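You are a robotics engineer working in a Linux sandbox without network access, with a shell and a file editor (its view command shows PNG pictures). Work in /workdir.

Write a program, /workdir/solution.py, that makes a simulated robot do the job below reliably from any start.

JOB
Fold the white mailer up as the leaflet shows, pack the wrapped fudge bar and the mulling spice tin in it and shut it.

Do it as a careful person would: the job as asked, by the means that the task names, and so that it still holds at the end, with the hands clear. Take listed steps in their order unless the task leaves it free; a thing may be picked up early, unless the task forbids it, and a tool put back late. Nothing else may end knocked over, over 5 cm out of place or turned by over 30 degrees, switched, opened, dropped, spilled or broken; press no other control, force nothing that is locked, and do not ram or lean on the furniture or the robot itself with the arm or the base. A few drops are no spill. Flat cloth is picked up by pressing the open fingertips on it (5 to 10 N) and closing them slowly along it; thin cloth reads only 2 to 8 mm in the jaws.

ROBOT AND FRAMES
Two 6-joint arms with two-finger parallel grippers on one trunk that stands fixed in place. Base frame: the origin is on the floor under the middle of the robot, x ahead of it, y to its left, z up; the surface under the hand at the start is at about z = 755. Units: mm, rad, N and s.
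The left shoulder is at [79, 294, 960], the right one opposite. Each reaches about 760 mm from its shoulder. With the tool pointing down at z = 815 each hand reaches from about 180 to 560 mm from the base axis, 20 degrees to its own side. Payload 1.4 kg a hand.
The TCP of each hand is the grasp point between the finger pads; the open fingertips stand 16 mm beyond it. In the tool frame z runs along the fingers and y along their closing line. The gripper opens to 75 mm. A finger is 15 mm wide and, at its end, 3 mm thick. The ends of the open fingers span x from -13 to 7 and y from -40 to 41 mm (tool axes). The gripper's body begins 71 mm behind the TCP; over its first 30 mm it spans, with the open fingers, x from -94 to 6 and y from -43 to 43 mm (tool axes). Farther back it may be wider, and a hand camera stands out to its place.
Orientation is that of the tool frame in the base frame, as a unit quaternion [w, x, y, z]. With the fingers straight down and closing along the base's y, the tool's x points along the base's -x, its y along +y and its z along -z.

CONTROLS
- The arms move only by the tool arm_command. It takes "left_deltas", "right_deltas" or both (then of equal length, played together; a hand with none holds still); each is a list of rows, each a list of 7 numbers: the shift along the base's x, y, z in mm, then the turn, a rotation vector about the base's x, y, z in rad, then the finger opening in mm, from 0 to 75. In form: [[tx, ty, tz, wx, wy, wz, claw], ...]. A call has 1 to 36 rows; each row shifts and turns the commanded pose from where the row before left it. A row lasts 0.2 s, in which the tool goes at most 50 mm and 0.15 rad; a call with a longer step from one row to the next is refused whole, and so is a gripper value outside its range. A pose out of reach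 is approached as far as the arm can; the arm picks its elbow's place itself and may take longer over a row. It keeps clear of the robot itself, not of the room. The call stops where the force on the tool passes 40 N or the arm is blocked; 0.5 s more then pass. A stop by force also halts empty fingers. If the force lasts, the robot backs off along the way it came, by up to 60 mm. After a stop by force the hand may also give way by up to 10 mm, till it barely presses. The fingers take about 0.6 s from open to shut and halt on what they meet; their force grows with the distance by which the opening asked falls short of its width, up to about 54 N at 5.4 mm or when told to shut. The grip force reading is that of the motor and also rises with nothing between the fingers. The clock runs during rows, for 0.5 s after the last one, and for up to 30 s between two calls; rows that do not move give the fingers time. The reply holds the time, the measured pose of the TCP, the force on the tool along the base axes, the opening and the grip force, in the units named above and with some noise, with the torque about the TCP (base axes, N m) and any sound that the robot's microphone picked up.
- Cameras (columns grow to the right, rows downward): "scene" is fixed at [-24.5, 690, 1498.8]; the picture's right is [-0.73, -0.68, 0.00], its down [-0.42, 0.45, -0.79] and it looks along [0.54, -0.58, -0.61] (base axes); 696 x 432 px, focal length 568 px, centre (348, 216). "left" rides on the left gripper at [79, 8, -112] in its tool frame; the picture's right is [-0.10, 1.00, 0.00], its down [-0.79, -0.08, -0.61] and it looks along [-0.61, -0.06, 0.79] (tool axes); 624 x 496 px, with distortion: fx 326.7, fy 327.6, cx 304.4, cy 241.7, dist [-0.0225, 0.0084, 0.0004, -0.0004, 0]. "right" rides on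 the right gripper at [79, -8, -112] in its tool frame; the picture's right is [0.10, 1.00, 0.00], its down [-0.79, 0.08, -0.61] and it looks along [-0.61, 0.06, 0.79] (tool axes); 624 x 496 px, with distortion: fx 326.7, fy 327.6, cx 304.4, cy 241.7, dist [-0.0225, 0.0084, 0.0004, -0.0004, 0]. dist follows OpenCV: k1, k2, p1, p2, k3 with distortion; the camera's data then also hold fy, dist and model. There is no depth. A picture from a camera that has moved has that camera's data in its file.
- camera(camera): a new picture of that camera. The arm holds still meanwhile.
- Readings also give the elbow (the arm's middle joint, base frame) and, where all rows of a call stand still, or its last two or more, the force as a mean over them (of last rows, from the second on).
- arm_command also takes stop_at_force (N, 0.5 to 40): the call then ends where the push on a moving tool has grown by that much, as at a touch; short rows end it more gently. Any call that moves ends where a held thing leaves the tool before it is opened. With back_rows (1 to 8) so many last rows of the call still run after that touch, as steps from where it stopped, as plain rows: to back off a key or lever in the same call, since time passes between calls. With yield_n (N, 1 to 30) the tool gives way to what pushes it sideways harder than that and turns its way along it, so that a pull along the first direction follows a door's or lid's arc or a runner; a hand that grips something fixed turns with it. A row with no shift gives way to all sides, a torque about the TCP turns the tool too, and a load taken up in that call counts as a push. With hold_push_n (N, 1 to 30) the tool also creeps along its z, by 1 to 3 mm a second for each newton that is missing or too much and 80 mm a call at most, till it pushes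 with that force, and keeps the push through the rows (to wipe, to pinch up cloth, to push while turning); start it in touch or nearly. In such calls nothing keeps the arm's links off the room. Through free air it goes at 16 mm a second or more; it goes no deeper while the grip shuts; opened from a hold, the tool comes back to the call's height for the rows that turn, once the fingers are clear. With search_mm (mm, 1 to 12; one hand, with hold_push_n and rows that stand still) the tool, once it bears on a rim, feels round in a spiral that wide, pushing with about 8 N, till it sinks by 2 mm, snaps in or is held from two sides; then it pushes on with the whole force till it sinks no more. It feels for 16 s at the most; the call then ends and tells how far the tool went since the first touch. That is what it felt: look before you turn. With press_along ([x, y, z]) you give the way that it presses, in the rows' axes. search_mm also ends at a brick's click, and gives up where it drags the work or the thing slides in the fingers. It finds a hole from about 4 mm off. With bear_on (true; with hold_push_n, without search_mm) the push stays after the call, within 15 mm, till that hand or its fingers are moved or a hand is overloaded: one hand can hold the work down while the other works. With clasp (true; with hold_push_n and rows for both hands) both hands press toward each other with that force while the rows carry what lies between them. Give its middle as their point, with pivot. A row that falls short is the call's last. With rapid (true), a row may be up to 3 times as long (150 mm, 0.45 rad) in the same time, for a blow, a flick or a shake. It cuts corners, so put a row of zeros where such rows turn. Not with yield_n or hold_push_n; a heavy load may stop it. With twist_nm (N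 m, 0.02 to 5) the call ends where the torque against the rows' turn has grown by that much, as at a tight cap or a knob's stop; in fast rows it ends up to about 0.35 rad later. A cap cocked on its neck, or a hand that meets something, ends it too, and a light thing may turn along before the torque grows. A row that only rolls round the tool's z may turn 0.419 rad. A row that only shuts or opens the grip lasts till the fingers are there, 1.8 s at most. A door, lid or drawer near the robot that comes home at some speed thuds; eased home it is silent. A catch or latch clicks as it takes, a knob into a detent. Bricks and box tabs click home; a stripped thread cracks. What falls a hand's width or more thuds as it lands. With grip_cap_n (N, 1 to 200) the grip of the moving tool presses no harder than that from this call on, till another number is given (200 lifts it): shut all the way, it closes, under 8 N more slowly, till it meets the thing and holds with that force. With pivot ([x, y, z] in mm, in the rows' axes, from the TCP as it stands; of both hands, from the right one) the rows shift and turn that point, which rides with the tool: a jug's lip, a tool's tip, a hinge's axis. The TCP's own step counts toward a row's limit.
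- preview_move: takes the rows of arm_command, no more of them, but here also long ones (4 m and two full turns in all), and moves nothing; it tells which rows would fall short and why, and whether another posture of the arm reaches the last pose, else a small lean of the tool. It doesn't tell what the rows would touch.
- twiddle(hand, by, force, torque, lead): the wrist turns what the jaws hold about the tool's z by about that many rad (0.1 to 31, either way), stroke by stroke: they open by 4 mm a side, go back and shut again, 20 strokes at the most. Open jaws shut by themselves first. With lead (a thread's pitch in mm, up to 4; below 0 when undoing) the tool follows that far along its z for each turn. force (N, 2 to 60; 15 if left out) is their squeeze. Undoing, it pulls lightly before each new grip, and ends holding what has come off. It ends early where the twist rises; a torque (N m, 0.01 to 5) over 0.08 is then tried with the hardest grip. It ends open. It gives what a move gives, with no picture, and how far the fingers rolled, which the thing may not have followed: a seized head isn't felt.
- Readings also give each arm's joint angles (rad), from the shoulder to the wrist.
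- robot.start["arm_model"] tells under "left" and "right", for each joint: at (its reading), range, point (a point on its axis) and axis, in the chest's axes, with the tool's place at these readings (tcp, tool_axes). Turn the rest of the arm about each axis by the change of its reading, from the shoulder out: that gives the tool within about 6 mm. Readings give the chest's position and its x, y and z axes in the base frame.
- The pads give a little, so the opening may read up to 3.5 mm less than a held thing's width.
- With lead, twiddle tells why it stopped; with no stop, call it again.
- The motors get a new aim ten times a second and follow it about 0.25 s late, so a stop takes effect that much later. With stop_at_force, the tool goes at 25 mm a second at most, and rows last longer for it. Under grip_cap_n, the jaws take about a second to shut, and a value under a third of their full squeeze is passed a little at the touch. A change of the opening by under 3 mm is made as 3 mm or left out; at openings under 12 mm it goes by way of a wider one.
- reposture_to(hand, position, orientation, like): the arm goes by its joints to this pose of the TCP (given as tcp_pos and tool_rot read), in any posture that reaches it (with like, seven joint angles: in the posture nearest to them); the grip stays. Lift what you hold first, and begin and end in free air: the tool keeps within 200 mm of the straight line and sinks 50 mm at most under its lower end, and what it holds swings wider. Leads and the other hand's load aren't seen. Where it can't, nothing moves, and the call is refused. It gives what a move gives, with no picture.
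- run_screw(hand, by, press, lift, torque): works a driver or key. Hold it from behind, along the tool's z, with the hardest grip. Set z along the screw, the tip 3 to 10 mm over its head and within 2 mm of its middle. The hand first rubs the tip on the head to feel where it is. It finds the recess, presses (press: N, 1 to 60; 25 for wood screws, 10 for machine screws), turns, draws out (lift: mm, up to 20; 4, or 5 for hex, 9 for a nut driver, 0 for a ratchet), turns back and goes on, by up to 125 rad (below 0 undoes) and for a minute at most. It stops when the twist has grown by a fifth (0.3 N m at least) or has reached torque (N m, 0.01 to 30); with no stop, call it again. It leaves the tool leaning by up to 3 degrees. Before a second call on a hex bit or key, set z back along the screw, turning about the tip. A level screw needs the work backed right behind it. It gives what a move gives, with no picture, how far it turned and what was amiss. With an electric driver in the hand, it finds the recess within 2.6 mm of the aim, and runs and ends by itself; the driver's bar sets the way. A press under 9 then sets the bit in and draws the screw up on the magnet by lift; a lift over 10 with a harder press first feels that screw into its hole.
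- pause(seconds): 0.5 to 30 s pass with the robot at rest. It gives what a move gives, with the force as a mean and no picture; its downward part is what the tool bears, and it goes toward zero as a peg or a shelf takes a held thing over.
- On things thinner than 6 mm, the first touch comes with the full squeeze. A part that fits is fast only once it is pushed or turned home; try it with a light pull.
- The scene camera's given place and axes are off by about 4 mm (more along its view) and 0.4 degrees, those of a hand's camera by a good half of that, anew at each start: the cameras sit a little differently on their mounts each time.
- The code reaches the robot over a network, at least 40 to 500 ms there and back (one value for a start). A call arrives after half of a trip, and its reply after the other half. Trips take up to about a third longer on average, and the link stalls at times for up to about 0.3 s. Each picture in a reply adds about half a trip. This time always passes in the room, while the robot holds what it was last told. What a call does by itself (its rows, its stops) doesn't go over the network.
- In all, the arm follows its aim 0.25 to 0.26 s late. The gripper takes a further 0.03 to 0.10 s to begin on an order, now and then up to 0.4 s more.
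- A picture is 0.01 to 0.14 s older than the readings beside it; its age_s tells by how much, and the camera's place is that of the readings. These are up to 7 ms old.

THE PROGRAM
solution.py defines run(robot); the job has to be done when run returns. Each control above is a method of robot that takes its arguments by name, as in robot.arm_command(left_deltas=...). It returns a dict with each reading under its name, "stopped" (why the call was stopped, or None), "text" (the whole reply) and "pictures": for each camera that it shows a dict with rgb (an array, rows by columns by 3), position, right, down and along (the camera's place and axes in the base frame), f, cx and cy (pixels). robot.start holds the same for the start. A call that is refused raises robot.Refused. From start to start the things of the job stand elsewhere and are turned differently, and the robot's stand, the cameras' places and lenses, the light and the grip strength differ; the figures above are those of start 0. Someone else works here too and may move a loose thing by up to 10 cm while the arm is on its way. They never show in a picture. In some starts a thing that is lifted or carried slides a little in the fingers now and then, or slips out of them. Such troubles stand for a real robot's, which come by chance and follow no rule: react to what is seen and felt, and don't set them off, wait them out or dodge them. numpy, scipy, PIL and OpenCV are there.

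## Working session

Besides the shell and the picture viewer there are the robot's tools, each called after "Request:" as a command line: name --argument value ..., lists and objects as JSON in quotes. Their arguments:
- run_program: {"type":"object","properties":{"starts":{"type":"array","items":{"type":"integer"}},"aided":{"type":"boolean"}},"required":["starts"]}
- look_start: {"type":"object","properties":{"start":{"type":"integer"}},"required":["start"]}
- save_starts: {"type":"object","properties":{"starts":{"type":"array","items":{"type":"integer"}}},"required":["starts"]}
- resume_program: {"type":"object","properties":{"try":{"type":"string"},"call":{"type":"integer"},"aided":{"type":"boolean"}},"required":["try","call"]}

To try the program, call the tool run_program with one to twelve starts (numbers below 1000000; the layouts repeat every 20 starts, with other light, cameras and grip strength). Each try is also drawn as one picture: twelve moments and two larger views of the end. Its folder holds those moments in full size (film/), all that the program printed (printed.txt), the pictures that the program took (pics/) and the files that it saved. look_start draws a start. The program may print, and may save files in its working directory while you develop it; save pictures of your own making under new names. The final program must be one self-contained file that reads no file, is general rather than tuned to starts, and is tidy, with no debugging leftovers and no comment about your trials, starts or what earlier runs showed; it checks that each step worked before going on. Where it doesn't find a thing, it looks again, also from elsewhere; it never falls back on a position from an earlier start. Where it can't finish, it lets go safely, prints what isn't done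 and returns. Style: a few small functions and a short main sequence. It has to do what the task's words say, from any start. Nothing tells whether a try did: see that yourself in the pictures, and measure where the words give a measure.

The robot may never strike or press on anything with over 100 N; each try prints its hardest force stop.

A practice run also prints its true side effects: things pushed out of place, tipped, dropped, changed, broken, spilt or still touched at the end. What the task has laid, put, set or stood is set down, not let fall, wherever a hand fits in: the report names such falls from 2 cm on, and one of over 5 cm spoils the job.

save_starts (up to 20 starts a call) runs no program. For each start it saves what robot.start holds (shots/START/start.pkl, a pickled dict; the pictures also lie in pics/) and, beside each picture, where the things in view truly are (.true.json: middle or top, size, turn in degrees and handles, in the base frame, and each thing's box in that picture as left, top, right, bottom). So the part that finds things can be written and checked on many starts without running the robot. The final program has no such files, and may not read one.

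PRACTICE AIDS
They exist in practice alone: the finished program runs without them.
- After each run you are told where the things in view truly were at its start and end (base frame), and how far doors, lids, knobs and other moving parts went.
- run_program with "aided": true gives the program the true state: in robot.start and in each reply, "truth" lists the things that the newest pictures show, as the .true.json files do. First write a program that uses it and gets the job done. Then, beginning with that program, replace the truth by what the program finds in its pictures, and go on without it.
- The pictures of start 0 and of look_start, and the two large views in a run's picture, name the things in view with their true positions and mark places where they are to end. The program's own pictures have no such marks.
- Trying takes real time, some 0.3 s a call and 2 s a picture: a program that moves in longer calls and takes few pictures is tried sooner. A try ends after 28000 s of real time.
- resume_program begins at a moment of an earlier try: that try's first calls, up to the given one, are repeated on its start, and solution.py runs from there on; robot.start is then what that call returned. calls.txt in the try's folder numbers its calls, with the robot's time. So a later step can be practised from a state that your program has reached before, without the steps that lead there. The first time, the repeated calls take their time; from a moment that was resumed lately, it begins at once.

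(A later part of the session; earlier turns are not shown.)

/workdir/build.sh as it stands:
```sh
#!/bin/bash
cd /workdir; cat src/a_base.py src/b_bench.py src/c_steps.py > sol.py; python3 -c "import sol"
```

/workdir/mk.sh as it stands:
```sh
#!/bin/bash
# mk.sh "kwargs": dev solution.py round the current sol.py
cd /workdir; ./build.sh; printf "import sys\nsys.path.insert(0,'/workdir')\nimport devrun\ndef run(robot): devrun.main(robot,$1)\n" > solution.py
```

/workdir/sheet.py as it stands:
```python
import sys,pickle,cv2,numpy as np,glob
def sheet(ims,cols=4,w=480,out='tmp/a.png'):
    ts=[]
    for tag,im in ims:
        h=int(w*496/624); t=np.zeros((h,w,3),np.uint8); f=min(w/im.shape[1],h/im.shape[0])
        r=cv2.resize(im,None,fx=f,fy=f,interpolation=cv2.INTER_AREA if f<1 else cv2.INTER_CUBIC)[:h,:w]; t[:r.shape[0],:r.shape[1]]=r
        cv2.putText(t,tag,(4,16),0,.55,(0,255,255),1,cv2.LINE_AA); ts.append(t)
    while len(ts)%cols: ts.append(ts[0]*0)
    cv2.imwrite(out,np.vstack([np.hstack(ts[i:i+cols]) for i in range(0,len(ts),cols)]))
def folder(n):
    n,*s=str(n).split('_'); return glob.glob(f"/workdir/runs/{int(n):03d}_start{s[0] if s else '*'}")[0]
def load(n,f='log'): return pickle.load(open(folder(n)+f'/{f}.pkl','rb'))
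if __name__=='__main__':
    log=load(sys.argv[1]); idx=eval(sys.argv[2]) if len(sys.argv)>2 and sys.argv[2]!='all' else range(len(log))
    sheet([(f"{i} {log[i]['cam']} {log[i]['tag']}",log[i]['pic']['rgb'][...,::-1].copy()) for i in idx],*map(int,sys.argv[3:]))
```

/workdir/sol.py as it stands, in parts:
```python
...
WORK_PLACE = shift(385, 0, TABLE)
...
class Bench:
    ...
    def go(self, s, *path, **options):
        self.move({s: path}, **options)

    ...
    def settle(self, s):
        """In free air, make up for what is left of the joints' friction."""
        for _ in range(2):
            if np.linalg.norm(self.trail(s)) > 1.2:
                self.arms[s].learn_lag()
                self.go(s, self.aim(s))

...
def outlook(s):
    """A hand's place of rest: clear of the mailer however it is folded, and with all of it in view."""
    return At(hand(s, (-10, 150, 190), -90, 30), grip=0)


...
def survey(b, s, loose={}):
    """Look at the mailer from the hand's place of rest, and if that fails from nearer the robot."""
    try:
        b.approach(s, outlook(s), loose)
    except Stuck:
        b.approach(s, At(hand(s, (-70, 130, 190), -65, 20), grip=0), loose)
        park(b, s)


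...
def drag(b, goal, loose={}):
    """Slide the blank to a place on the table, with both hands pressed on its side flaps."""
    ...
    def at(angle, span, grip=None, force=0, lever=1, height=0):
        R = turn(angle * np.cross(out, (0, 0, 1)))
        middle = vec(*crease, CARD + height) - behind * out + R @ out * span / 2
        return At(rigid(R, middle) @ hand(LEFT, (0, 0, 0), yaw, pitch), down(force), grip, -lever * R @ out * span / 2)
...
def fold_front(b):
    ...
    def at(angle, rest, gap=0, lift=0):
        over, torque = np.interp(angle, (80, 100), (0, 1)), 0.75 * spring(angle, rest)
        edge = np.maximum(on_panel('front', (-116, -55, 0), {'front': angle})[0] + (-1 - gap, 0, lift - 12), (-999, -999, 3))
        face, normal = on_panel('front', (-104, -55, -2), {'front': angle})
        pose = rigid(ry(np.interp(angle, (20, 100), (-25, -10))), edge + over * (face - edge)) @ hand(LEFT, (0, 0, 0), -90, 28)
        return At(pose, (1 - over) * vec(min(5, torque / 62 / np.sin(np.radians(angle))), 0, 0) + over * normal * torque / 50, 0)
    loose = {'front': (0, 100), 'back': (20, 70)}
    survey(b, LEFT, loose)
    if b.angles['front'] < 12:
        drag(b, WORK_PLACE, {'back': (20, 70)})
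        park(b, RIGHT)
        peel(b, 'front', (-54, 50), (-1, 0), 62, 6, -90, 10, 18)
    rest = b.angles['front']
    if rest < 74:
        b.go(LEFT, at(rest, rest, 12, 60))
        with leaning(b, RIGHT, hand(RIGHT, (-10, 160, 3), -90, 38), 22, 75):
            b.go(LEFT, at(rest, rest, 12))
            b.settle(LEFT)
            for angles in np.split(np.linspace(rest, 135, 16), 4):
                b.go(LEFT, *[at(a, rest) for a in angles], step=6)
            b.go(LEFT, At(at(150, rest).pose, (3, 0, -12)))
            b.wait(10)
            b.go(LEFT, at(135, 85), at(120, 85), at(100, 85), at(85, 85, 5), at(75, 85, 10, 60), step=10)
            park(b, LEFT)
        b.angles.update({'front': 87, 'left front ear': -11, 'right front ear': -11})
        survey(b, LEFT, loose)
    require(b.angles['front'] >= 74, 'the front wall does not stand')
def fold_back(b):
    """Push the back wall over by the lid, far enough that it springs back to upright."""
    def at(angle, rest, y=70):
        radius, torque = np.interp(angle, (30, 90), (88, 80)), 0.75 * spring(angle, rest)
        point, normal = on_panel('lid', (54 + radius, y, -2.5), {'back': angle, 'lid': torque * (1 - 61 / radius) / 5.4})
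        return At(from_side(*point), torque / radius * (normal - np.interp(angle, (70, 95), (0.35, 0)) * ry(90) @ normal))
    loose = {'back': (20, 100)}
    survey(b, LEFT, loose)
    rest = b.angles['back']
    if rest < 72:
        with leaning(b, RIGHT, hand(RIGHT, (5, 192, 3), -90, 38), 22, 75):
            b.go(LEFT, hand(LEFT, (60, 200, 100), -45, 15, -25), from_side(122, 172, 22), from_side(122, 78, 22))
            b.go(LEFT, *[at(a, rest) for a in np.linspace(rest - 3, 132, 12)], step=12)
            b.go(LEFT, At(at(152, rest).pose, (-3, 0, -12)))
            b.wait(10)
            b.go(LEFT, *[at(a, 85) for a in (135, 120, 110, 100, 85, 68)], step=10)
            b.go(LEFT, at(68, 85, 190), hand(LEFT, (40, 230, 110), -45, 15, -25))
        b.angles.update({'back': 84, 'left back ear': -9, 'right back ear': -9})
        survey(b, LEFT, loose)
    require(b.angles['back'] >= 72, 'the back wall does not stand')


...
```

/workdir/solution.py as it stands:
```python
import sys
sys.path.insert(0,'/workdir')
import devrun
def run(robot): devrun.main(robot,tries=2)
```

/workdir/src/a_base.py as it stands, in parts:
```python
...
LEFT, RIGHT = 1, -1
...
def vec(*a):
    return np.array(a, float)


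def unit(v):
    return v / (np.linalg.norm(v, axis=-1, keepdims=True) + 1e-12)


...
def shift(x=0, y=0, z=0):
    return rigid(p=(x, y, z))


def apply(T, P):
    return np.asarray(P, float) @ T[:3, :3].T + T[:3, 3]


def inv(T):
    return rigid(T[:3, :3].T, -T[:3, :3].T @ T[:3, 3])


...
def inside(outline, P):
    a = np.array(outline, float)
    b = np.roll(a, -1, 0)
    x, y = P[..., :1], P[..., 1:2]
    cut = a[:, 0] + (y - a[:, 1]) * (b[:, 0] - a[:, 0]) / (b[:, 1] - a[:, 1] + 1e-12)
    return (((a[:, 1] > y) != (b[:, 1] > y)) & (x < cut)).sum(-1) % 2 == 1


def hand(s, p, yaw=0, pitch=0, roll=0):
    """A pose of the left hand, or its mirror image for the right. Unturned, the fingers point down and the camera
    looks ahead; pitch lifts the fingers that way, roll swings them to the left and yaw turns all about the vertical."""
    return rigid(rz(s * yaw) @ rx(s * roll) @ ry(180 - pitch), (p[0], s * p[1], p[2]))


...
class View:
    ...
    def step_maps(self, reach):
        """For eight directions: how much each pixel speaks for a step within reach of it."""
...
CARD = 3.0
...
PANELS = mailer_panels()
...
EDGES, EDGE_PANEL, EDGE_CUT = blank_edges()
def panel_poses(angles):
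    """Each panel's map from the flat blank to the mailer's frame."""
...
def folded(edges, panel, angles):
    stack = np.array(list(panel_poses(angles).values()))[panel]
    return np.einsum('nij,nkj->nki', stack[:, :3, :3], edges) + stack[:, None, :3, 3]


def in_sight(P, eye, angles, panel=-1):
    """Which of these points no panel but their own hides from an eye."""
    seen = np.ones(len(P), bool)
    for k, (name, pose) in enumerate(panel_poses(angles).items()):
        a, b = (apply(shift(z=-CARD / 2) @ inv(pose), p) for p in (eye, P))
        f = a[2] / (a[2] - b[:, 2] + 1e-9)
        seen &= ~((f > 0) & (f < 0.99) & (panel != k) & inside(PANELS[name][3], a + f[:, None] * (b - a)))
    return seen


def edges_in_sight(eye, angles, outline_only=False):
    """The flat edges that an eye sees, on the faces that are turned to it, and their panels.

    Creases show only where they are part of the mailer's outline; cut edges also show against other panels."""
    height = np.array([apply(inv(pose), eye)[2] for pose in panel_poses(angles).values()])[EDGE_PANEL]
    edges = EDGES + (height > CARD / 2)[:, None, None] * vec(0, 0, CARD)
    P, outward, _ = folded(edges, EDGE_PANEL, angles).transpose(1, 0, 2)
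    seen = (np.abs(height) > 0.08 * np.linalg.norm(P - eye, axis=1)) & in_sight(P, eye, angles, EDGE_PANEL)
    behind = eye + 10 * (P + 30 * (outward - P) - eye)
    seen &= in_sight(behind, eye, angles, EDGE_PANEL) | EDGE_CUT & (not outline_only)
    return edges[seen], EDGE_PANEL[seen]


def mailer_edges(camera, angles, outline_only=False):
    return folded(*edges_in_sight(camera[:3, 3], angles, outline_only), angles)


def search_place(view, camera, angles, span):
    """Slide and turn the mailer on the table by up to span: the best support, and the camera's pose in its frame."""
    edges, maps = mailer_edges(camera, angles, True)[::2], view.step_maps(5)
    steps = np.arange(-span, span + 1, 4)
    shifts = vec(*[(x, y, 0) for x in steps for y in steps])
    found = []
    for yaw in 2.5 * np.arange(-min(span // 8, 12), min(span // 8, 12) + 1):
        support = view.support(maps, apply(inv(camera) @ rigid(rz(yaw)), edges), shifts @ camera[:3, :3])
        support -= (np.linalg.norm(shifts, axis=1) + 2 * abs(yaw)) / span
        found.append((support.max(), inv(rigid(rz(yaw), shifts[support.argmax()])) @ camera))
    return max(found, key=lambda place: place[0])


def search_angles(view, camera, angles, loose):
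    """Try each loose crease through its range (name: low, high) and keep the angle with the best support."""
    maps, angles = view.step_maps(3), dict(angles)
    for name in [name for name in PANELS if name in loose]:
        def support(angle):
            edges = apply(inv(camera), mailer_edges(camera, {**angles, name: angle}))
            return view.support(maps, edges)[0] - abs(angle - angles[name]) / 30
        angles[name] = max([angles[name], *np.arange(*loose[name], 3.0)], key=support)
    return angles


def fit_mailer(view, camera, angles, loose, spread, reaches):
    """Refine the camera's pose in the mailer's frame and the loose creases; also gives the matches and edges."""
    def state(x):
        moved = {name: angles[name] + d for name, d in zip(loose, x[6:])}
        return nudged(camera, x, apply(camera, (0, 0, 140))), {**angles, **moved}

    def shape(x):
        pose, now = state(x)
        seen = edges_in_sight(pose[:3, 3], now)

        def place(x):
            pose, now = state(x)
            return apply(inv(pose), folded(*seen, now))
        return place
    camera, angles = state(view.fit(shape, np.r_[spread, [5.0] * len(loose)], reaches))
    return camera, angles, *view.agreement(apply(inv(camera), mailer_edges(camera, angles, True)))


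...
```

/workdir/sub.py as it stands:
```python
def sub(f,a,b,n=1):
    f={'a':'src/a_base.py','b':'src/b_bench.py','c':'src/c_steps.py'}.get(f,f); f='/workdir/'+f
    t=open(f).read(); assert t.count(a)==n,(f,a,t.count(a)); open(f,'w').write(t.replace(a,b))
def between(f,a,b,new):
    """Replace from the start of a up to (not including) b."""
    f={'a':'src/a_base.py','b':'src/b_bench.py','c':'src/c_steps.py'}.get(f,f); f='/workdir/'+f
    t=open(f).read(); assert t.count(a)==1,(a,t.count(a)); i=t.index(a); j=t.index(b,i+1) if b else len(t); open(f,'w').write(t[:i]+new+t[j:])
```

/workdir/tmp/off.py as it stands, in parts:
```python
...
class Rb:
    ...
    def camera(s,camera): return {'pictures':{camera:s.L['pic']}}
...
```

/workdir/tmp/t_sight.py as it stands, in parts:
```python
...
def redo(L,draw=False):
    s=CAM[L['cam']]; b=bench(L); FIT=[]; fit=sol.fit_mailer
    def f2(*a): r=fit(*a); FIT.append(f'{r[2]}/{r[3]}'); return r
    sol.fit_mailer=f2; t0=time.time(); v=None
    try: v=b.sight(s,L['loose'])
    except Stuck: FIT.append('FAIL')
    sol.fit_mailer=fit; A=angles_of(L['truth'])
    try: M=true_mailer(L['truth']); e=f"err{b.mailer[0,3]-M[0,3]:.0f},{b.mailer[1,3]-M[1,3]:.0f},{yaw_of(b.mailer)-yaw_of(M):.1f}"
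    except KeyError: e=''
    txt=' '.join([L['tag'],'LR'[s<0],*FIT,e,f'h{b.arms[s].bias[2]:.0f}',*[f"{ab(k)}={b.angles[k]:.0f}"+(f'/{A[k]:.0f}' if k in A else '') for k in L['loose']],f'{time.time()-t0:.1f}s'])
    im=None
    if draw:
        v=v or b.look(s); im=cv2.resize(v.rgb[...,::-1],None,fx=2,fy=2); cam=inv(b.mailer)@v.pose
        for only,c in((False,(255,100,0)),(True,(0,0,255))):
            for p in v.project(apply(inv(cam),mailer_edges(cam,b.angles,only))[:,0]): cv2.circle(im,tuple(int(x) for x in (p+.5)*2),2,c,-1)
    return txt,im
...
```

View /workdir/tmp/a.png

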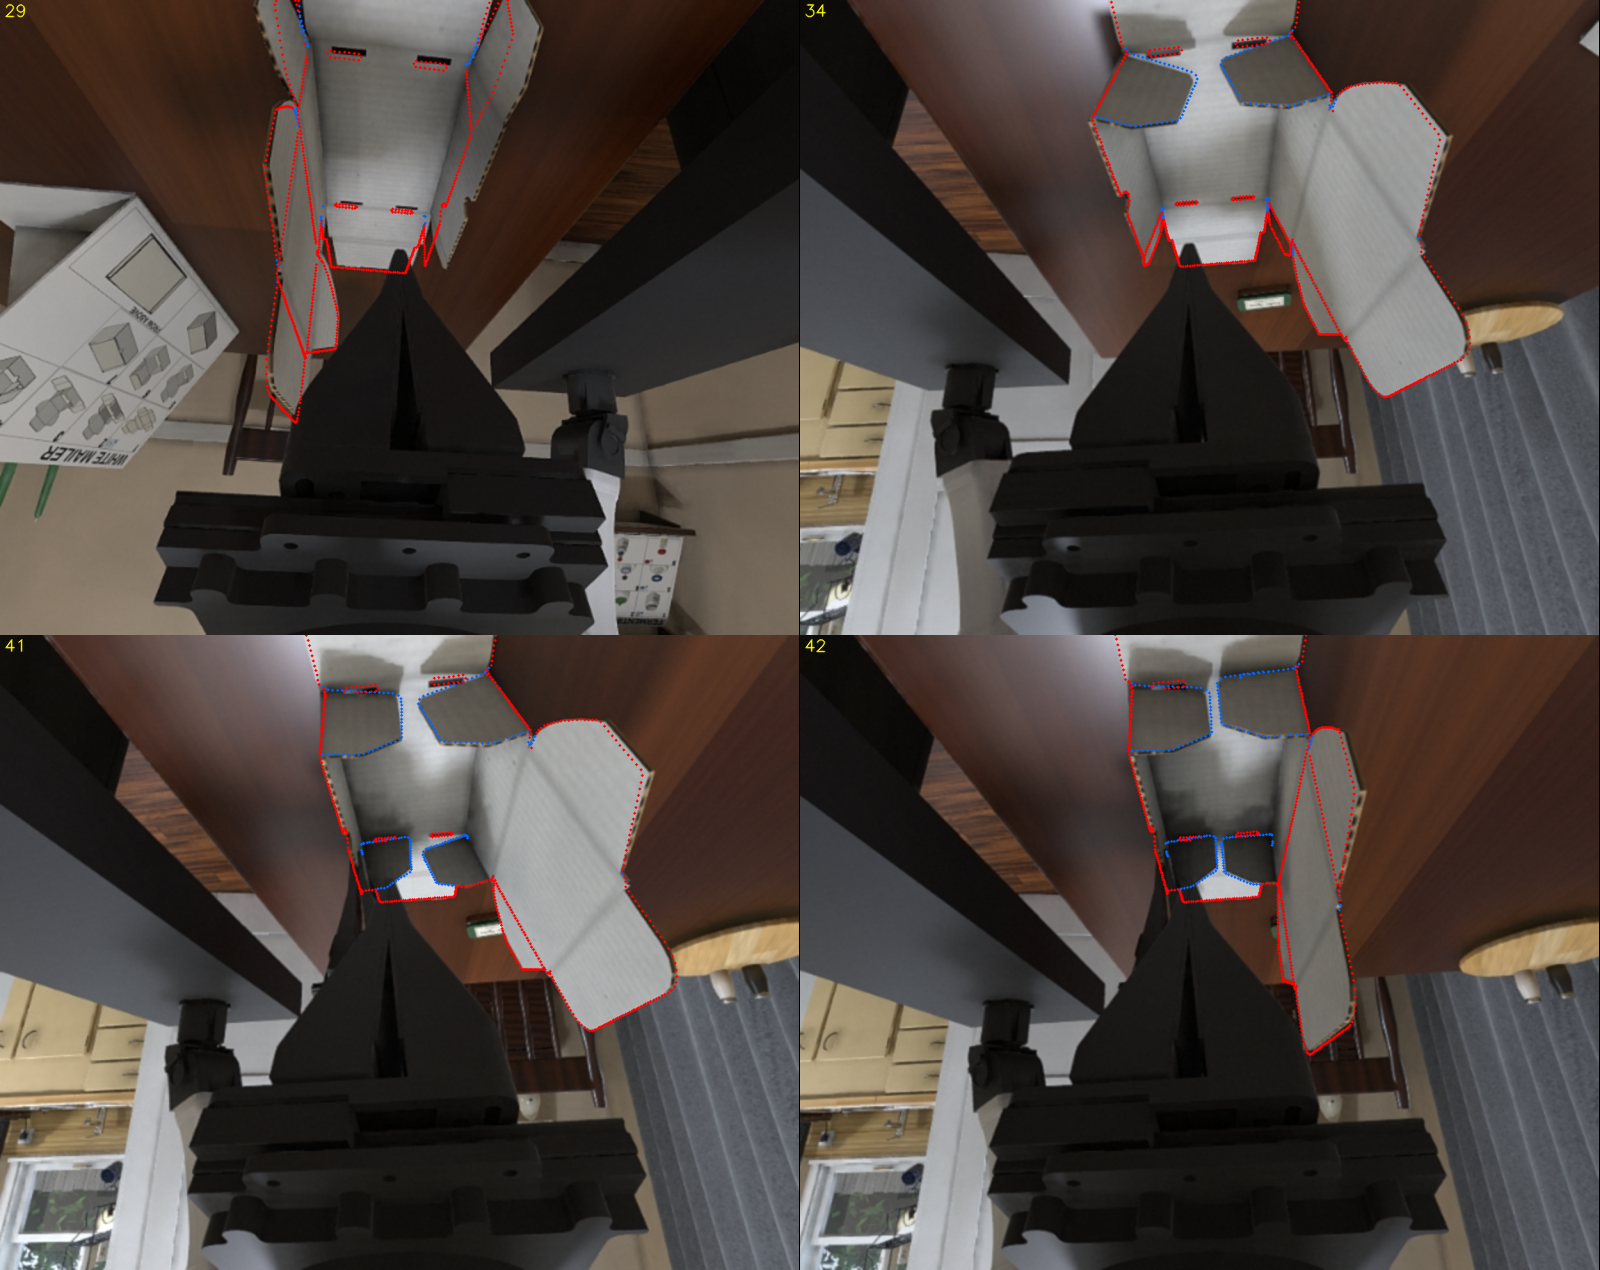

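```bash
cd /workdir && python3 - <<'E'
from sub import *
between('a',"def in_sight(","def search_place",'''def in_sight(P, eye, angles, panel=-1):
    """Which of these points no panel but their own hides from an eye."""
    seen = np.ones(len(P), bool)
    for k, (name, pose) in enumerate(panel_poses(angles).items()):
        a, b = (apply(inv(pose), p) for p in (eye, P))
        f = (a[2] - CARD * (a[2] > 0)) / (a[2] - b[:, 2] + 1e-9)
        seen &= ~((f > 0) & (f < 0.99) & (panel != k) & inside(PANELS[name][3], a + f[:, None] * (b - a)))
    return seen


def edges_in_sight(eye, angles, inner=False):
    """The flat edges that show to an eye against the room, or if inner the cut ones that show against other panels.
    They lie on the faces that are turned to the eye. Also gives their panels."""
    height = np.array([apply(inv(pose), eye)[2] for pose in panel_poses(angles).values()])[EDGE_PANEL]
    edges = EDGES + (height > CARD / 2)[:, None, None] * vec(0, 0, CARD)
    P, outward, onward = folded(edges, EDGE_PANEL, angles).transpose(1, 0, 2)
    seen = (np.abs(height) > 0.08 * np.linalg.norm(P - eye, axis=1)) & in_sight(P, eye, angles, EDGE_PANEL)
    across = unit(np.cross(P - eye, onward - P))
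    beside = P + 4 * across * np.sign(np.sum(across * (outward - P), 1, keepdims=True))
    outline = in_sight(eye + 10 * (beside - eye), eye, angles, EDGE_PANEL)
    seen &= EDGE_CUT & ~outline if inner else outline
    return edges[seen], EDGE_PANEL[seen]


def mailer_edges(camera, angles, inner=False):
    return folded(*edges_in_sight(camera[:3, 3], angles, inner), angles)


''')
sub('a',"edges, maps = mailer_edges(camera, angles, True)[::2]","edges, maps = mailer_edges(camera, angles)[::2]")
sub('a',"mailer_edges(camera, angles, True)))","mailer_edges(camera, angles)))")
between('a',"    maps, angles = view.step_maps(3), dict(angles)","        angles[name] = max(",'''    maps, angles = view.step_maps(3), dict(angles)
    either_way = np.maximum(maps, np.roll(maps, 4, 0)) - 0.1
    for name in [name for name in PANELS if name in loose]:
        def support(angle):
            outline, inner = (apply(inv(camera), mailer_edges(camera, {**angles, name: angle}, k)) for k in (False, True))
            return view.support(maps, outline)[0] + view.support(either_way, inner)[0] - abs(angle - angles[name]) / 30
''')
sub('b',"hand(s, (-10, 150, 190), -90, 30), grip=0)","hand(s, (-25, 205, 210), -90, 22), grip=0)")
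sub('b',"hand(s, (-70, 130, 190), -65, 20), grip=0)","hand(s, (-70, 140, 200), -65, 15), grip=0)")
sub('c',"drag(b, WORK_PLACE, {'back': (20, 70)})","drag(b, shift(x=12) @ WORK_PLACE, {'back': (20, 70)})")
sub('c',"""            b.go(LEFT, at(rest, rest, 12))
            b.settle(LEFT)
""","""            b.go(LEFT, at(rest, rest, 12, 20))
            b.settle(LEFT)
            b.go(LEFT, at(rest, rest, 12), step=4)
""")
sub('c',"""    loose = {'back': (20, 100)}
""","""    loose = {'front': (55, 100), 'back': (20, 100)}
""")
sub('tmp/t_sight.py',"((False,(255,100,0)),(True,(0,0,255)))","((True,(255,100,0)),(False,(0,0,255)))")
E
./build.sh; cd tmp; python3 t_sight.py 59_1 "[11,15,25,29,30,32,34,36,39,41,42,43,44]"; python3 t_sight.py 59_18 "[42,45,47,48,49,50,51]"
```

```text
11 32 raise_lid:863 L 401/407 err1,2,0.4 h2 back=-0/-0 LW=4 1.3s
15 55 peel:846 L 116/129 err3,4,0.3 h1 LW=15/16 0.6s
25 111 peel:846 L 143/152 err2,2,0.6 h-3 front=13/14 0.6s
29 143 fold_ears:984 R 331/426 err2,2,0.3 h5 front=70/73 back=92/91 1.0s
30 147 fold_ears:986 L 229/281 err4,2,0.2 h1 front=67/70 back=81/80 LBE=-19 LFE=-13/-12 LW=20/20 3.4s
32 156 fold_ears:991 L 208/291 err4,3,0.3 h2 front=68/69 back=82/82 0.9s
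34 181 fold_ears:994 L 366/505 err5,4,0.1 h2 front=69/71 back=74/74 LBE=98/92 LFE=109/100 2.9s
36 187 fold_ears:986 R 257/305 err3,2,0.6 h4 front=67/71 back=74/74 RBE=-19/-21 RFE=-10/-12 RW=1/0 3.3s
39 214 fold_ears:994 R 331/451 err3,1,0.8 h5 front=67/72 back=70/71 RBE=92/94 RFE=96/102 3.0s
41 224 lock_side:1050 L 244/371 err3,4,-0.2 h2 front=90/92 back=71/72 1.0s
42 230 lock_side:1053 L 205/335 err6,5,0.4 h1 front=87/92 back=90/91 1.0s
43 253 lock_side:1048 R 250/384 err6,-3,-0.1 h1 front=84/88 back=86/86 1.0s
44 260 lock_side:1050 L 171/343 err5,5,0.1 h1 front=87/92 back=85/85 1.0s
42 234 fold_ears:986 R 206/292 err-3,5,0.6 h-1 front=69/73 back=72/73 RBE=-18/-19 RFE=-10/-12 RW=0/0 3.5s
45 261 fold_ears:994 R 328/460 err-2,4,0.9 h-1 front=69/73 back=67/67 RBE=96/98 RFE=96/103 2.9s
47 271 lock_side:1050 L 273/400 err-5,5,-0.1 h4 front=87/92 back=69/70 1.0s
48 277 lock_side:1053 L 195/341 err-4,9,0.6 h3 front=88/92 back=89/90 1.0s
49 279 lock_side:1053 L 174/221 err-4,5,0.9 h1 front=94/92 back=88/90 1.0s
50 285 lock_side:1048 R 248/380 err-4,-3,0.6 h-3 front=86/88 back=88/89 1.0s
51 292 lock_side:1050 L 202/353 err-2,5,-0.2 h4 front=86/92 back=88/88 1.1s
```

```bash
cd /workdir && ./mk.sh "resume=('59_1',8),until=8,tries=1,snap=('roll_side','seat_tabs'),rows=5,cams=('own','scene'),show='M t y front back LO LT LI LBE LFE'"
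```

```text
(no output)
```

Request:
resume_program --try "059_start1" --call 214 --aided true

```text
start 1: the program ran to its end; ended at 561 s after 123 calls; force stops 0; side effects: none; picture: runs/060_start1/film.png
truly, at the start (base frame, mm): white mailer middle [325.0, 80.0, 756.0], turned -90.0 degrees; wrapped fudge bar middle [493.0, 380.0, 764.0], turned 13.0 degrees; white mailer inside top [329.0, 80.0, 758.0], turned -90.0 degrees; mulling spice tin middle [490.0, -304.0, 764.0], turned -168.0 degrees; white mailer left inner wall middle [325.0, 266.0, 756.0], turned to 0.0 degrees (shut 90.0, open 0.0); white mailer left wall top middle [325.0, 233.0, 756.0], turned to 0.0 degrees (shut 90.0, open 0.0); white mailer right inner wall middle [325.0, -106.0, 756.0], turned to 0.0 degrees (shut 90.0, open 0.0); white mailer left front ear middle [242.0, 189.0, 756.0], turned to -0.0 degrees (shut 90.0, open 0.0); white mailer left outer wall middle [325.0, 199.0, 756.0], turned to -0.0 degrees (shut 90.0, open 0.0); white mailer right wall top middle [325.0, -73.0, 756.0], turned to 0.0 degrees (shut 90.0, open 0.0); white mailer left back ear middle [408.0, 189.0, 756.0], turned to 0.0 degrees (shut 90.0, open 0.0); white mailer right outer wall middle [325.0, -39.0, 756.0], turned to -0.0 degrees (shut 90.0, open 0.0)
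truly, at the end (base frame, mm): white mailer middle [377.0, 3.0, 756.0], turned -89.0 degrees; wrapped fudge bar middle [493.0, 380.0, 764.0], turned 13.0 degrees; white mailer inside top [381.0, 3.0, 758.0], turned -89.0 degrees; mulling spice tin middle [490.0, -304.0, 764.0], turned -168.0 degrees; white mailer left lid wing middle [440.0, 104.0, 870.0], turned to -2.3 degrees (shut 90.0, open 0.0); white mailer right lid wing middle [443.0, -95.0, 870.0], turned to -1.3 degrees (shut 90.0, open 0.0); white mailer left wall top middle [375.0, 129.0, 808.0], turned to 39.6 degrees (shut 90.0, open 0.0); white mailer left inner wall middle [375.0, 101.0, 822.0], turned to 68.2 degrees (shut 90.0, open 0.0); white mailer left outer wall middle [375.0, 110.0, 781.0], turned to 51.4 degrees (shut 90.0, open 0.0); white mailer right inner wall middle [381.0, -183.0, 759.0], turned to 0.9 degrees (shut 90.0, open 0.0); white mailer tuck flap middle [448.0, 4.0, 948.0], turned to 0.3 degrees (shut 90.0, open 0.0); white mailer left front ear middle [345.0, 87.0, 786.0], turned to 89.3 degrees (shut 90.0, open 0.0); white mailer right wall top middle [380.0, -150.0, 757.0], turned to 1.1 degrees (shut 90.0, open 0.0); white mailer left back ear middle [408.0, 89.0, 787.0], turned to 89.5 degrees (shut 90.0, open 0.0); white mailer right front ear middle [347.0, -78.0, 786.0], turned to 101.8 degrees (shut 90.0, open 0.0); white mailer right back ear middle [411.0, -80.0, 787.0], turned to 94.1 degrees (shut 90.0, open 0.0)
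truly, parts that move: white mailer left inner wall turns from 90 (shut) to 0 (open) degrees: 0 at the start, 0 to 114.1 on the way, 68.2 at the end; white mailer left wall top turns from 90 (shut) to 0 (open) degrees: 0 at the start, -0.1 to 71.1 on the way, 39.6 at the end; white mailer right inner wall turns from 90 (shut) to 0 (open) degrees: 0 at the start, 0 to 1.2 on the way, 0.9 at the end; white mailer left front ear turns from 90 (shut) to 0 (open) degrees: -0 at the start, -27.8 to 168.2 on the way, 89.3 at the end; white mailer left outer wall turns from 90 (shut) to 0 (open) degrees: -0 at the start, -0 to 90.4 on the way, 51.4 at the end; white mailer right wall top turns from 90 (shut) to 0 (open) degrees: 0 at the start, -1 to 1.5 on the way, 1.1 at the end; white mailer left back ear turns from 90 (shut) to 0 (open) degrees: 0 at the start, -42.9 to 154.1 on the way, 89.5 at the end; white mailer right outer wall turns from 90 (shut) to 0 (open) degrees: -0 at the start, -0.8 to 7 on the way, 0.6 at the end
FAILED 8 lock the left side wall
```

```bash
cd /workdir; cut -c1-170 runs/060_start1/out.txt | sed 's/roll_side/rs/; s/seat_tabs/st/' | awk 'NR<5 || NR>11'; grep -A12 "^[0-9]* 240" runs/048_start1/out.txt | cut -c1-220 | head -14
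```

```text
STEP 8 lock the left side wall call 214 t441 real0
 #0 216 lock_side:1060 R 351/437 M394,17,6 d1,-2 err3,-0,1 h5 front=68/72 back=70/71
 #1 224 lock_side:1062 L 259/373 M384,0,1 d-1,0 err5,6,1 h1 front=89/93 back=71/72
 #2 230 lock_side:1065 L 185/337 M382,1,1 d-2,0 err3,7,1 h2 front=90/93 back=88/91
   ~17 rs:1039 L[ -0. 211.   8.] tr[2. 1. 1.] w0/0 | M387,-5,18 y0 t9 back=89 front=91 LFE=100 LO=1
   ~19 rs:1039 L[ -0. 202.  24.] tr[1. 0. 1.] w0/0 | M387,-5,17 y0 t9 back=89 front=91 LBE=89 LFE=100 LO=1
   ~21 rs:1040 R[-50. -50.  43.] tr[5. 2. 4.] w3/0 | M380,-6,1 y0 t0 back=89 front=92 LBE=89 LFE=100 LI=5 LO=10 LT=6
   ~23 rs:1041 L[ -0. 185.  64.] tr[-1.  0. -1.] w0/0 | M380,-6,1 y0 t0 back=89 front=92 LBE=89 LFE=100 LI=10 LO=25 LT=10
   ~25 rs:1041 L[ -0. 156.  95.] tr[-2.  1. -2.] w0/0 | M380,-6,1 y0 t0 back=89 front=92 LBE=89 LFE=100 LI=8 LO=47 LT=9
   ~27 rs:1041 L[ -0. 118. 110.] tr[-0.  2. -2.] w0/0 | M380,-6,0 y0 t0 back=89 front=92 LBE=89 LFE=100 LI=7 LO=69 LT=8
   ~29 rs:1041 L[ -0.  86. 112.] tr[1. 3. 2.] w0/0 | M380,-6,0 y0 t0 back=89 front=92 LBE=89 LFE=100 LI=6 LO=87 LT=7
   ~31 rs:1041 L[-0. 55. 97.] tr[ 1. -2.  3.] w4/4 | M380,-6,0 y0 t0 back=89 front=92 LBE=91 LFE=100 LI=13 LO=90 LT=38
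   ~33 rs:1041 L[-0. 71. 62.] tr[ 1.  7. -1.] w58/58 | M380,-6,0 y0 t0 back=89 front=92 LBE=91 LFE=100 LI=32 LO=90 LT=68
   ~35 rs:1041 L[-0. 80. 30.] tr[-0.  4. -1.] w39/39 | M380,-6,0 y0 t0 back=89 front=91 LBE=91 LFE=97 LI=80 LO=90 LT=71
   ~37 st:1049 L[-0. 84. 36.] tr[-0.  7. -1.] w22/22 | M380,-5,0 y0 t0 back=89 front=91 LBE=91 LFE=93 LI=89 LO=89 LT=70
   ~39 st:1049 L[-0. 85. 43.] tr[1. 3. 4.] w9/8 | M380,-5,1 y0 t0 back=89 front=91 LBE=90 LFE=90 LI=112 LO=90 LT=68
   ~41 st:1050 L[-0. 85. 43.] tr[1. 2. 4.] w8/0 | M379,-5,1 y0 t0 back=89 front=91 LBE=90 LFE=90 LI=112 LO=90 LT=68
   ~43 st:1052 L[-0. 85. 40.] tr[1. 2. 2.] w9/0 | M379,-5,1 y0 t0 back=89 front=91 LBE=90 LFE=90 LI=112 LO=90 LT=68
   ~45 st:1053 L[-0. 85. 33.] tr[ 3.  2. -3.] w9/0 | M379,-5,0 y0 t0 back=89 front=91 LBE=90 LFE=90 LI=112 LO=90 LT=68
   ~47 st:1053 L[-0. 85. 26.] tr[3. 3. 0.] w9/0 | M379,-4,0 y0 t0 back=89 front=91 LBE=90 LFE=90 LI=113 LO=90 LT=67
   ~49 st:1052 L[-0. 85. 40.] tr[ 5. -2.  8.] w9/0 | M376,0,2 y1 t1 back=89 front=91 LBE=90 LFE=90 LI=113 LO=90 LT=67
   ~51 st:1053 L[-0. 85. 33.] tr[ 7. -2.  7.] w9/0 | M376,0,0 y1 t0 back=89 front=91 LBE=90 LFE=90 LI=113 LO=90 LT=67
   ~53 st:1053 L[-0. 85. 26.] tr[ 8. -2.  6.] w10/0 | M376,0,0 y1 t0 back=89 front=91 LBE=90 LFE=90 LI=113 LO=90 LT=67
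   ~55 st:1052 L[-0. 85. 37.] tr[ 7. -4. 12.] w9/0 | M375,2,2 y1 t1 back=89 front=91 LBE=90 LFE=90 LI=114 LO=90 LT=66
   ~57 st:1052 L[-0. 85. 40.] tr[ 7. -6. 11.] w9/0 | M375,5,4 y2 t2 back=89 front=91 LBE=90 LFE=90 LI=114 LO=90 LT=66
   ~59 st:1053 L[-0. 85. 33.] tr[12. -5. 11.] w9/0 | M374,4,1 y2 t0 back=89 front=91 LBE=90 LFE=90 LI=114 LO=90 LT=66
   ~61 st:1053 L[-0. 85. 26.] tr[14. -6. 11.] w10/0 | M373,4,0 y2 t0 back=89 front=91 LBE=90 LFE=90 LI=114 LO=90 LT=66
   ~63 st:1056 L[-0. 85. 28.] tr[ 8. -2.  6.] w31/30 | M373,4,0 y2 t0 back=89 front=91 LBE=90 LFE=89 LI=103 LO=89 LT=59
   ~65 st:1056 L[-0. 85. 52.] tr[1. 0. 0.] w30/30 | M374,4,1 y2 t0 back=86 front=92 LBE=90 LFE=89 LI=92 LO=86 LT=48
   ~67 st:1056 L[-13. 104. 121.] tr[-1.  1. -3.] w30/30 | M374,3,1 y2 t0 back=86 front=92 LBE=90 LFE=89 LI=68 LO=52 LT=40
   ~69 st:1056 L[-30. 130. 150.] tr[ 1.  0. -3.] w30/30 | M374,3,1 y2 t0 back=86 front=92 LFE=89 LI=68 LO=52 LT=40
Trouble: the left tabs have not clicked
END FAILED 8 lock the left side wall 337 M377,3,0 y1 t0 back=85 front=88 LBE=90 LFE=89 LI=68 LO=51 LT=40 LW=-2 RBE=94 RFE=102 RI=1 RO=1 RT=1 RW=-1
```

```bash
cd /workdir && for r in 045 048; do grep -B7 -A3 "click" runs/${r}_start1/out.txt | sed -E 's/ (LBE|LFE|RBE|RFE|back|front|LW|RW|lid|flap)=[-0-9]+//g' | cut -c1-200; done; for r in 046 047; do echo $r; grep -i "cap4\|dragged\|shut\| 8 w" runs/${r}_start1/out.txt | sed -E 's/ (LBE|LFE|RBE|RFE|back|front|LW|RW|lid|flap)=[-0-9]+//g' | cut -c1-200 | head -8; done; python3 sheet.py 60 "[1,2,34,38,46,47]" 3 520
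```

```text
192 under l[  0.4 201.9  22.2] F[-0.3  0.7  0.6]/3 r[-55.3 -43.4  43.2] F[-0.  -0.1 -9.6]/12 | M385,2,1 y4 t0 LI=6 LO=12 LT=7 RO=1
193 240 [ 0.  80.4 29.7] l[ 0.1 75.6 32.9] F[ 0.9  1.1 -2.3]/3 | M385,2,0 y4 t0 LI=62 LO=89 LT=76 RO=1
MARK u240 call 193 t 424.4
194 16 w16.3 2.1 l[ 0.8 84.7 31.4] F[-1.   0.2  2.1]/2 | M385,2,0 y4 t0 LI=95 LO=89 LT=74 RO=1
195 12 w12.9 7.9 l[ 0.6 84.7 31. ] F[ 1.8 -0.8 -3.7]/6 | M385,2,0 y4 t0 LI=102 LO=90 LT=71 RO=1
196 cap3 w8.8 6.5 l[ 0.5 85.9 30.7] F[ 1.6 -1.  -3.6]/6 | M386,2,0 y4 t0 LI=110 LO=90 LT=70 RO=1
  TEXT 197 heard: click, click 
197 down6 w9.4 4.9 l[-0.9 86.4 22. ] F[ 0.9 -0.5 -7.9]/7 | M386,2,0 y4 t0 LI=100 LO=90 LT=80 RO=1
198 cap10 w9.3 9.3 l[ 0.8 86.5 23.7] F[-1.3 -0.1  1.8]/2 | M386,2,0 y4 t0 LI=100 LO=90 LT=80 RO=1
199 down18 w9.4 10.5 l[-6.6 86.7 11.9] F[ -1.3   0.7 -14. ]/14 | M386,2,0 y4 t0 LI=99 LO=90 LT=82 RO=1
223 8 w9.4 20.5 r[  1.2 -84.7  39.4] F[-1.7 -1.5  3.6]/5 | M386,4,1 y4 t0 LI=99 LO=90 LT=81 RI=109 RO=90 RT=70
224 shut w9.0 52.6 r[  0.4 -85.6  39.4] F[-1.7 -1.3  3.4]/6 | M386,3,1 y3 t0 LI=99 LO=90 LT=81 RI=109 RO=90 RT=70
225 cap4 w9.5 7.8 r[  0.2 -85.5  38.2] F[-1.2 -1.   2.1]/1 | M386,3,1 y3 t0 LI=99 LO=90 LT=81 RI=109 RO=90 RT=69
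  TEXT 226 heard: click, click 
226 dragged w9.9 6.5 r[  0.5 -87.   25.7] F[-0.9 -0.7 -6.9]/9 | M386,3,0 y3 t0 LI=99 LO=90 LT=81 RI=100 RO=90 RT=81
227 off r[  1.4 -87.6 101.9] F[-0.6 -0.4 -0.2]/2 | M386,3,1 y3 t0 LI=99 LO=90 LT=81 RI=99 RO=90 RT=80
231 over | M386,3,0 y4 t0 LI=99 LO=90 LT=81 RI=99 RO=90 RT=80
046
225 dragged r[  2.4 -82.   29. ] F[  1.1  -0.4 -11.1]/12 | M386,4,0 y4 t0 LI=99 LO=90 LT=81 RI=68 RO=89 RT=94
047
225 cap4 w16.6 6.4 r[  1.5 -82.6  37. ] F[-0.7 -1.4  1. ]/3 | M386,4,0 y4 t0 LI=99 LO=90 LT=81 RI=72 RO=89 RT=91
226 dragged w19.5 6.4 r[  2.5 -81.6  27.5] F[ 0.5 -0.7 -9.9]/12 | M386,4,0 y4 t0 LI=99 LO=90 LT=81 RI=72 RO=89 RT=91
227 cap4 w19.3 5.9 r[  1.1 -83.8  30.3] F[-2.2 -1.6  5. ]/6 | M385,2,1 y3 t1 LI=99 LO=90 LT=81 RI=73 RO=89 RT=90
228 dragged w19.7 7.4 r[ -1.  -84.   25.3] F[  0.9  -0.6 -12.8]/14 | M385,2,0 y3 t0 LI=99 LO=90 LT=81 RI=73 RO=89 RT=90
229 cap4 w18.7 7.0 r[ -0.8 -84.9  29.2] F[-2.6 -1.8  5.5]/6 | M384,0,1 y3 t1 LI=99 LO=90 LT=81 RI=78 RO=89 RT=87
230 dragged w19.3 9.9 r[ -3.5 -85.7  22.6] F[  0.5  -0.7 -14.7]/17 | M383,0,0 y2 t0 LI=99 LO=90 LT=81 RI=79 RO=89 RT=87
```

View /workdir/tmp/a.png

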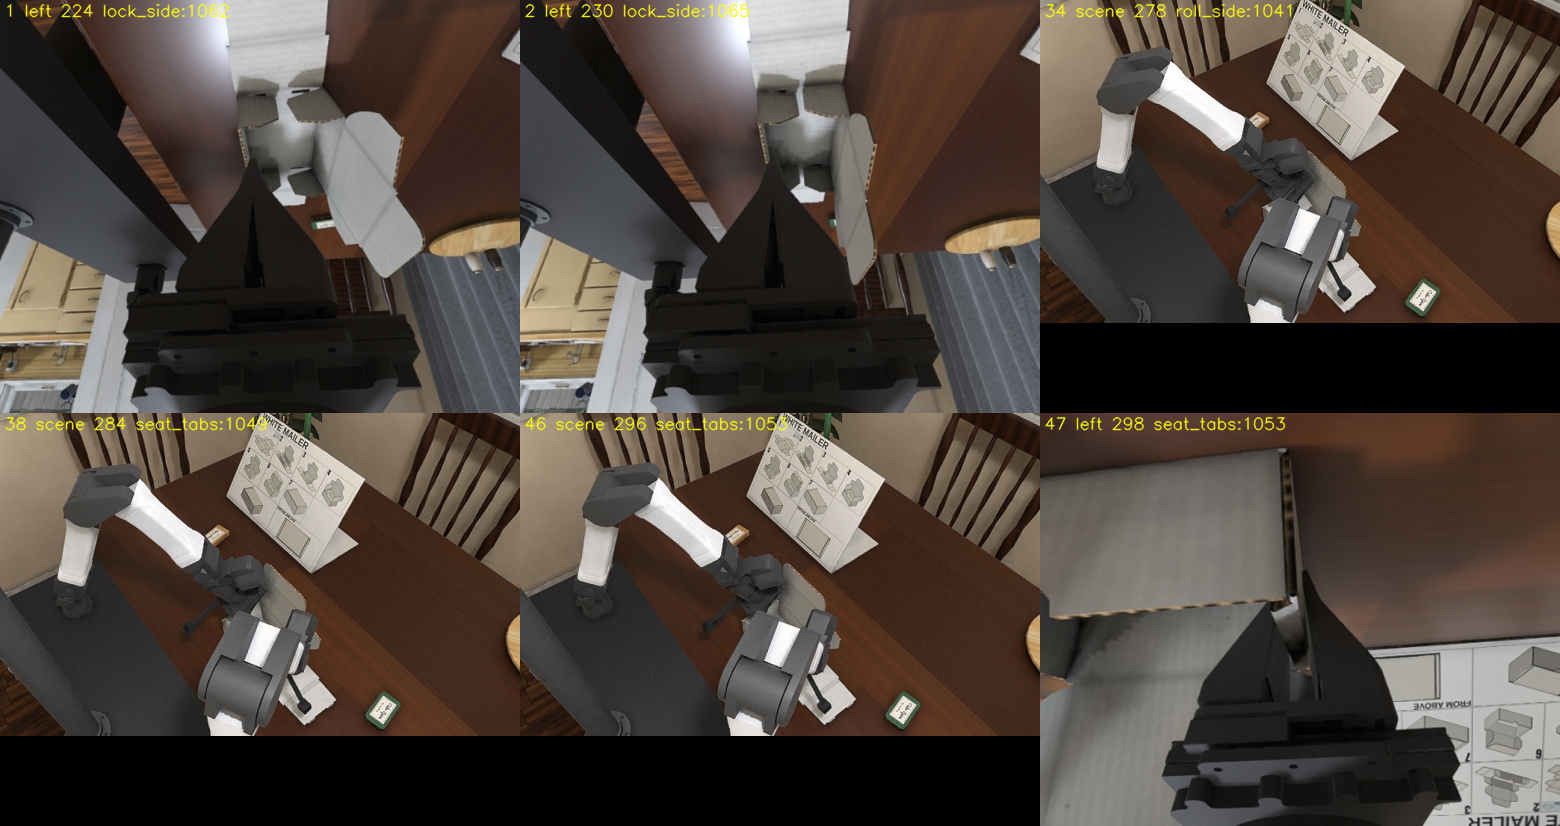

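```bash
cd /workdir/tmp && python3 - <<'E'
from t_sight import *
log=load(60); ims=[]
for i in(0,2):
    t,im=redo(log[i],True); print(t); ims.append(cv2.resize(im[:620,380:1000],None,fx=1.25,fy=1.25))
cv2.imwrite('a.png',np.hstack(ims))
for c in load(60,'calls'):
    if 'seat' in c['at']: r=c['reply']; print(c['n'],r['left_width'],r['left_finger_force'],r['left_wrist_force'],end=' | ')
E
```

```text
216 lock_side:1060 R 351/437 err3,-0,0.5 h5 front=68/72 back=70/71 1.1s
230 lock_side:1065 L 185/337 err3,7,0.3 h2 front=90/93 back=88/91 1.0s
282 21.8 1.4 [1.2, -2.7, -1.4] | 285 9.2 4.8 [0.6, -2.6, -0.8] | 288 8.4 52.1 [2.1, -1.4, -0.7] | 291 9.1 5.9 [0.2, 0.4, 0.1] | 294 9.2 6.1 [-0.5, -0.7, 7.3] | 297 9.3 7.0 [0.2, -2.4, 8.7] | 300 9.2 5.6 [1.4, -1.1, -6.6] | 303 9.3 7.2 [0.1, -0.4, 5.7] | 306 9.5 7.1 [-0.5, -0.1, 11.5] | 309 9.2 6.3 [3.2, -2.0, -6.8] | 312 9.2 6.5 [1.2, -1.1, -6.9] | 315 9.4 7.2 [-0.4, 0.1, 2.8] | 318 9.7 8.5 [-1.1, 0.8, 11.6] | 321 30.6 0.3 [1.9, -2.7, -2.2] | 324 29.9 1.2 [0.2, -0.4, -1.4] | 327 29.8 0.1 [1.8, -2.7, -0.4] | 330 29.8 0.0 [-0.3, -0.9, -1.1] | 
```

View /workdir/tmp/a.png

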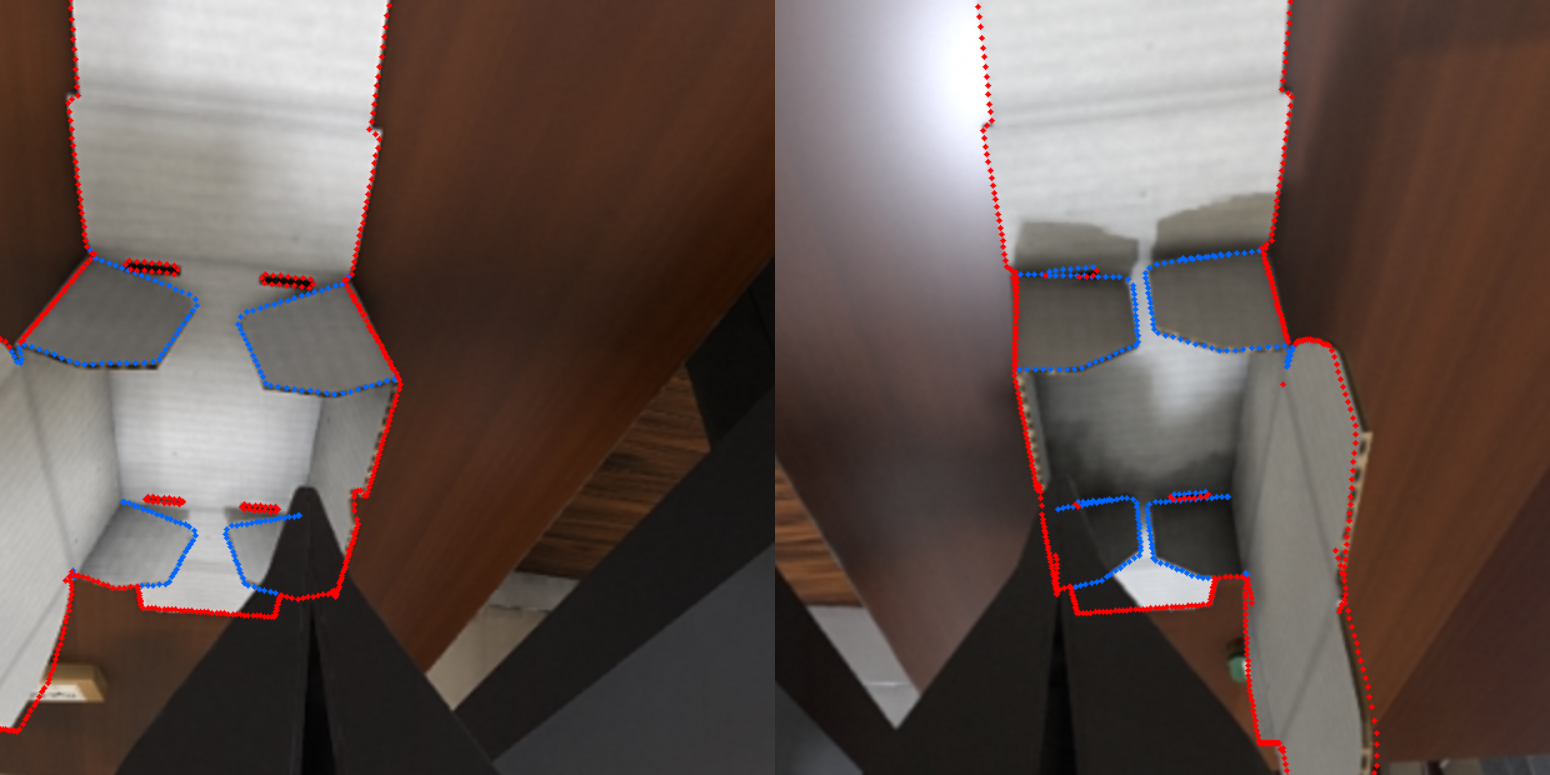

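```bash
cd /workdir && for r in 045 046 048; do echo $r; grep -E "under|240|cap3|cap4|shut|dragged|down6" runs/${r}_start1/out.txt | head -5| sed -E 's/ [lr]\[[^]]*\] F\[[^]]*\]\/[0-9]+//g; s/ (LW|RW|lid|flap)=[-0-9]+//g' | cut -c1-170; done; python3 - <<'E'
import sys; sys.path.insert(0,'/workdir')
from sheet import *
from dev import *
for c in load('59_18','calls'):
    if c['n']>=292 and c['n']<308: s=1; print(c['n'],c['at'],c['aim'][s][:3,3].round(),(c['aim'][s]-c['tips'][s])[:3,3].round(),c['reply']['left_width'],c['reply']['left_finger_force'])
E
```

```text
045
192 under | M385,2,1 y4 t0 back=84 front=92 LBE=90 LFE=97 LI=6 LO=12 LT=7 RBE=94 RFE=97 RO=1
193 240 [ 0.  80.4 29.7] | M385,2,0 y4 t0 back=85 front=91 LBE=92 LFE=97 LI=62 LO=89 LT=76 RBE=94 RFE=97 RO=1
MARK u240 call 193 t 424.4
196 cap3 w8.8 6.5 | M386,2,0 y4 t0 back=85 front=91 LBE=90 LFE=90 LI=110 LO=90 LT=70 RBE=94 RFE=97 RO=1
197 down6 w9.4 4.9 | M386,2,0 y4 t0 back=88 front=91 LBE=90 LFE=90 LI=100 LO=90 LT=80 RBE=94 RFE=97 RO=1
046
221 under | M387,4,1 y4 t0 back=88 front=91 LBE=90 LFE=90 LI=99 LO=90 LT=81 RFE=97 RI=5 RO=10 RT=6
222 240 [  0.  -80.4  29.7] | M387,4,0 y4 t0 back=88 front=91 LFE=90 LI=99 LO=90 LT=81 RBE=92 RFE=94 RI=51 RO=88 RT=86
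MARK u240 call 222 t 479.6
225 dragged | M386,4,0 y4 t0 back=88 front=91 LBE=90 LFE=90 LI=99 LO=90 LT=81 RBE=90 RFE=90 RI=68 RO=89 RT=94
048
224 shut w9.0 52.6 | M386,3,1 y3 t0 back=89 front=91 LBE=90 LI=99 LO=90 LT=81 RBE=90 RFE=90 RI=109 RO=90 RT=70
225 cap4 w9.5 7.8 | M386,3,1 y3 t0 back=89 front=91 LBE=90 LI=99 LO=90 LT=81 RBE=90 RFE=90 RI=109 RO=90 RT=69
226 dragged w9.9 6.5 | M386,3,0 y3 t0 back=89 front=91 LBE=90 LI=99 LO=90 LT=81 RBE=90 RFE=90 RI=100 RO=90 RT=81
293 roll_side:1024 [ -0. 245.  10.] [ 2.  2. -1.] 0.0 37.3
294 roll_side:1025 [ -0. 245.  10.] [1. 1. 0.] 0.0 36.9
295 roll_side:1025 [ -0. 245.  10.] [2. 2. 1.] 0.0 36.5
296 roll_side:1026 [ -0. 245.  10.] [3. 1. 1.] 0.0 36.6
297 roll_side:1027 [ -0. 202.  24.] [2. 0. 1.] 0.0 37.0
298 roll_side:1028 [ -0. 202.  24.] [ 1. -0.  2.] 0.0 36.7
299 roll_side:1029 [-0. 80. 30.] [ -3.   6. -33.] 39.7 1.0
300 seat_tabs:1037 [-0. 85. 43.] [ -6.   4. -22.] 9.0 6.7
301 seat_tabs:1038 [-0. 85. 43.] [-11.   5. -24.] 0.0 41.1
302 seat_tabs:1040 [-0. 85. 40.] [-11.   6. -26.] 0.0 40.4
303 seat_tabs:1041 [-0. 85. 26.] [ -9.   5. -34.] 0.0 40.9
304 seat_tabs:1040 [-0. 85. 40.] [-12.   6. -27.] 0.0 41.2
305 seat_tabs:1041 [-0. 85. 26.] [ -8.   5. -33.] 0.0 40.1
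306 seat_tabs:1040 [-0. 85. 40.] [-12.   6. -27.] 0.0 40.9
307 seat_tabs:1041 [-0. 85. 26.] [ -7.   4. -31.] 0.0 40.9
```

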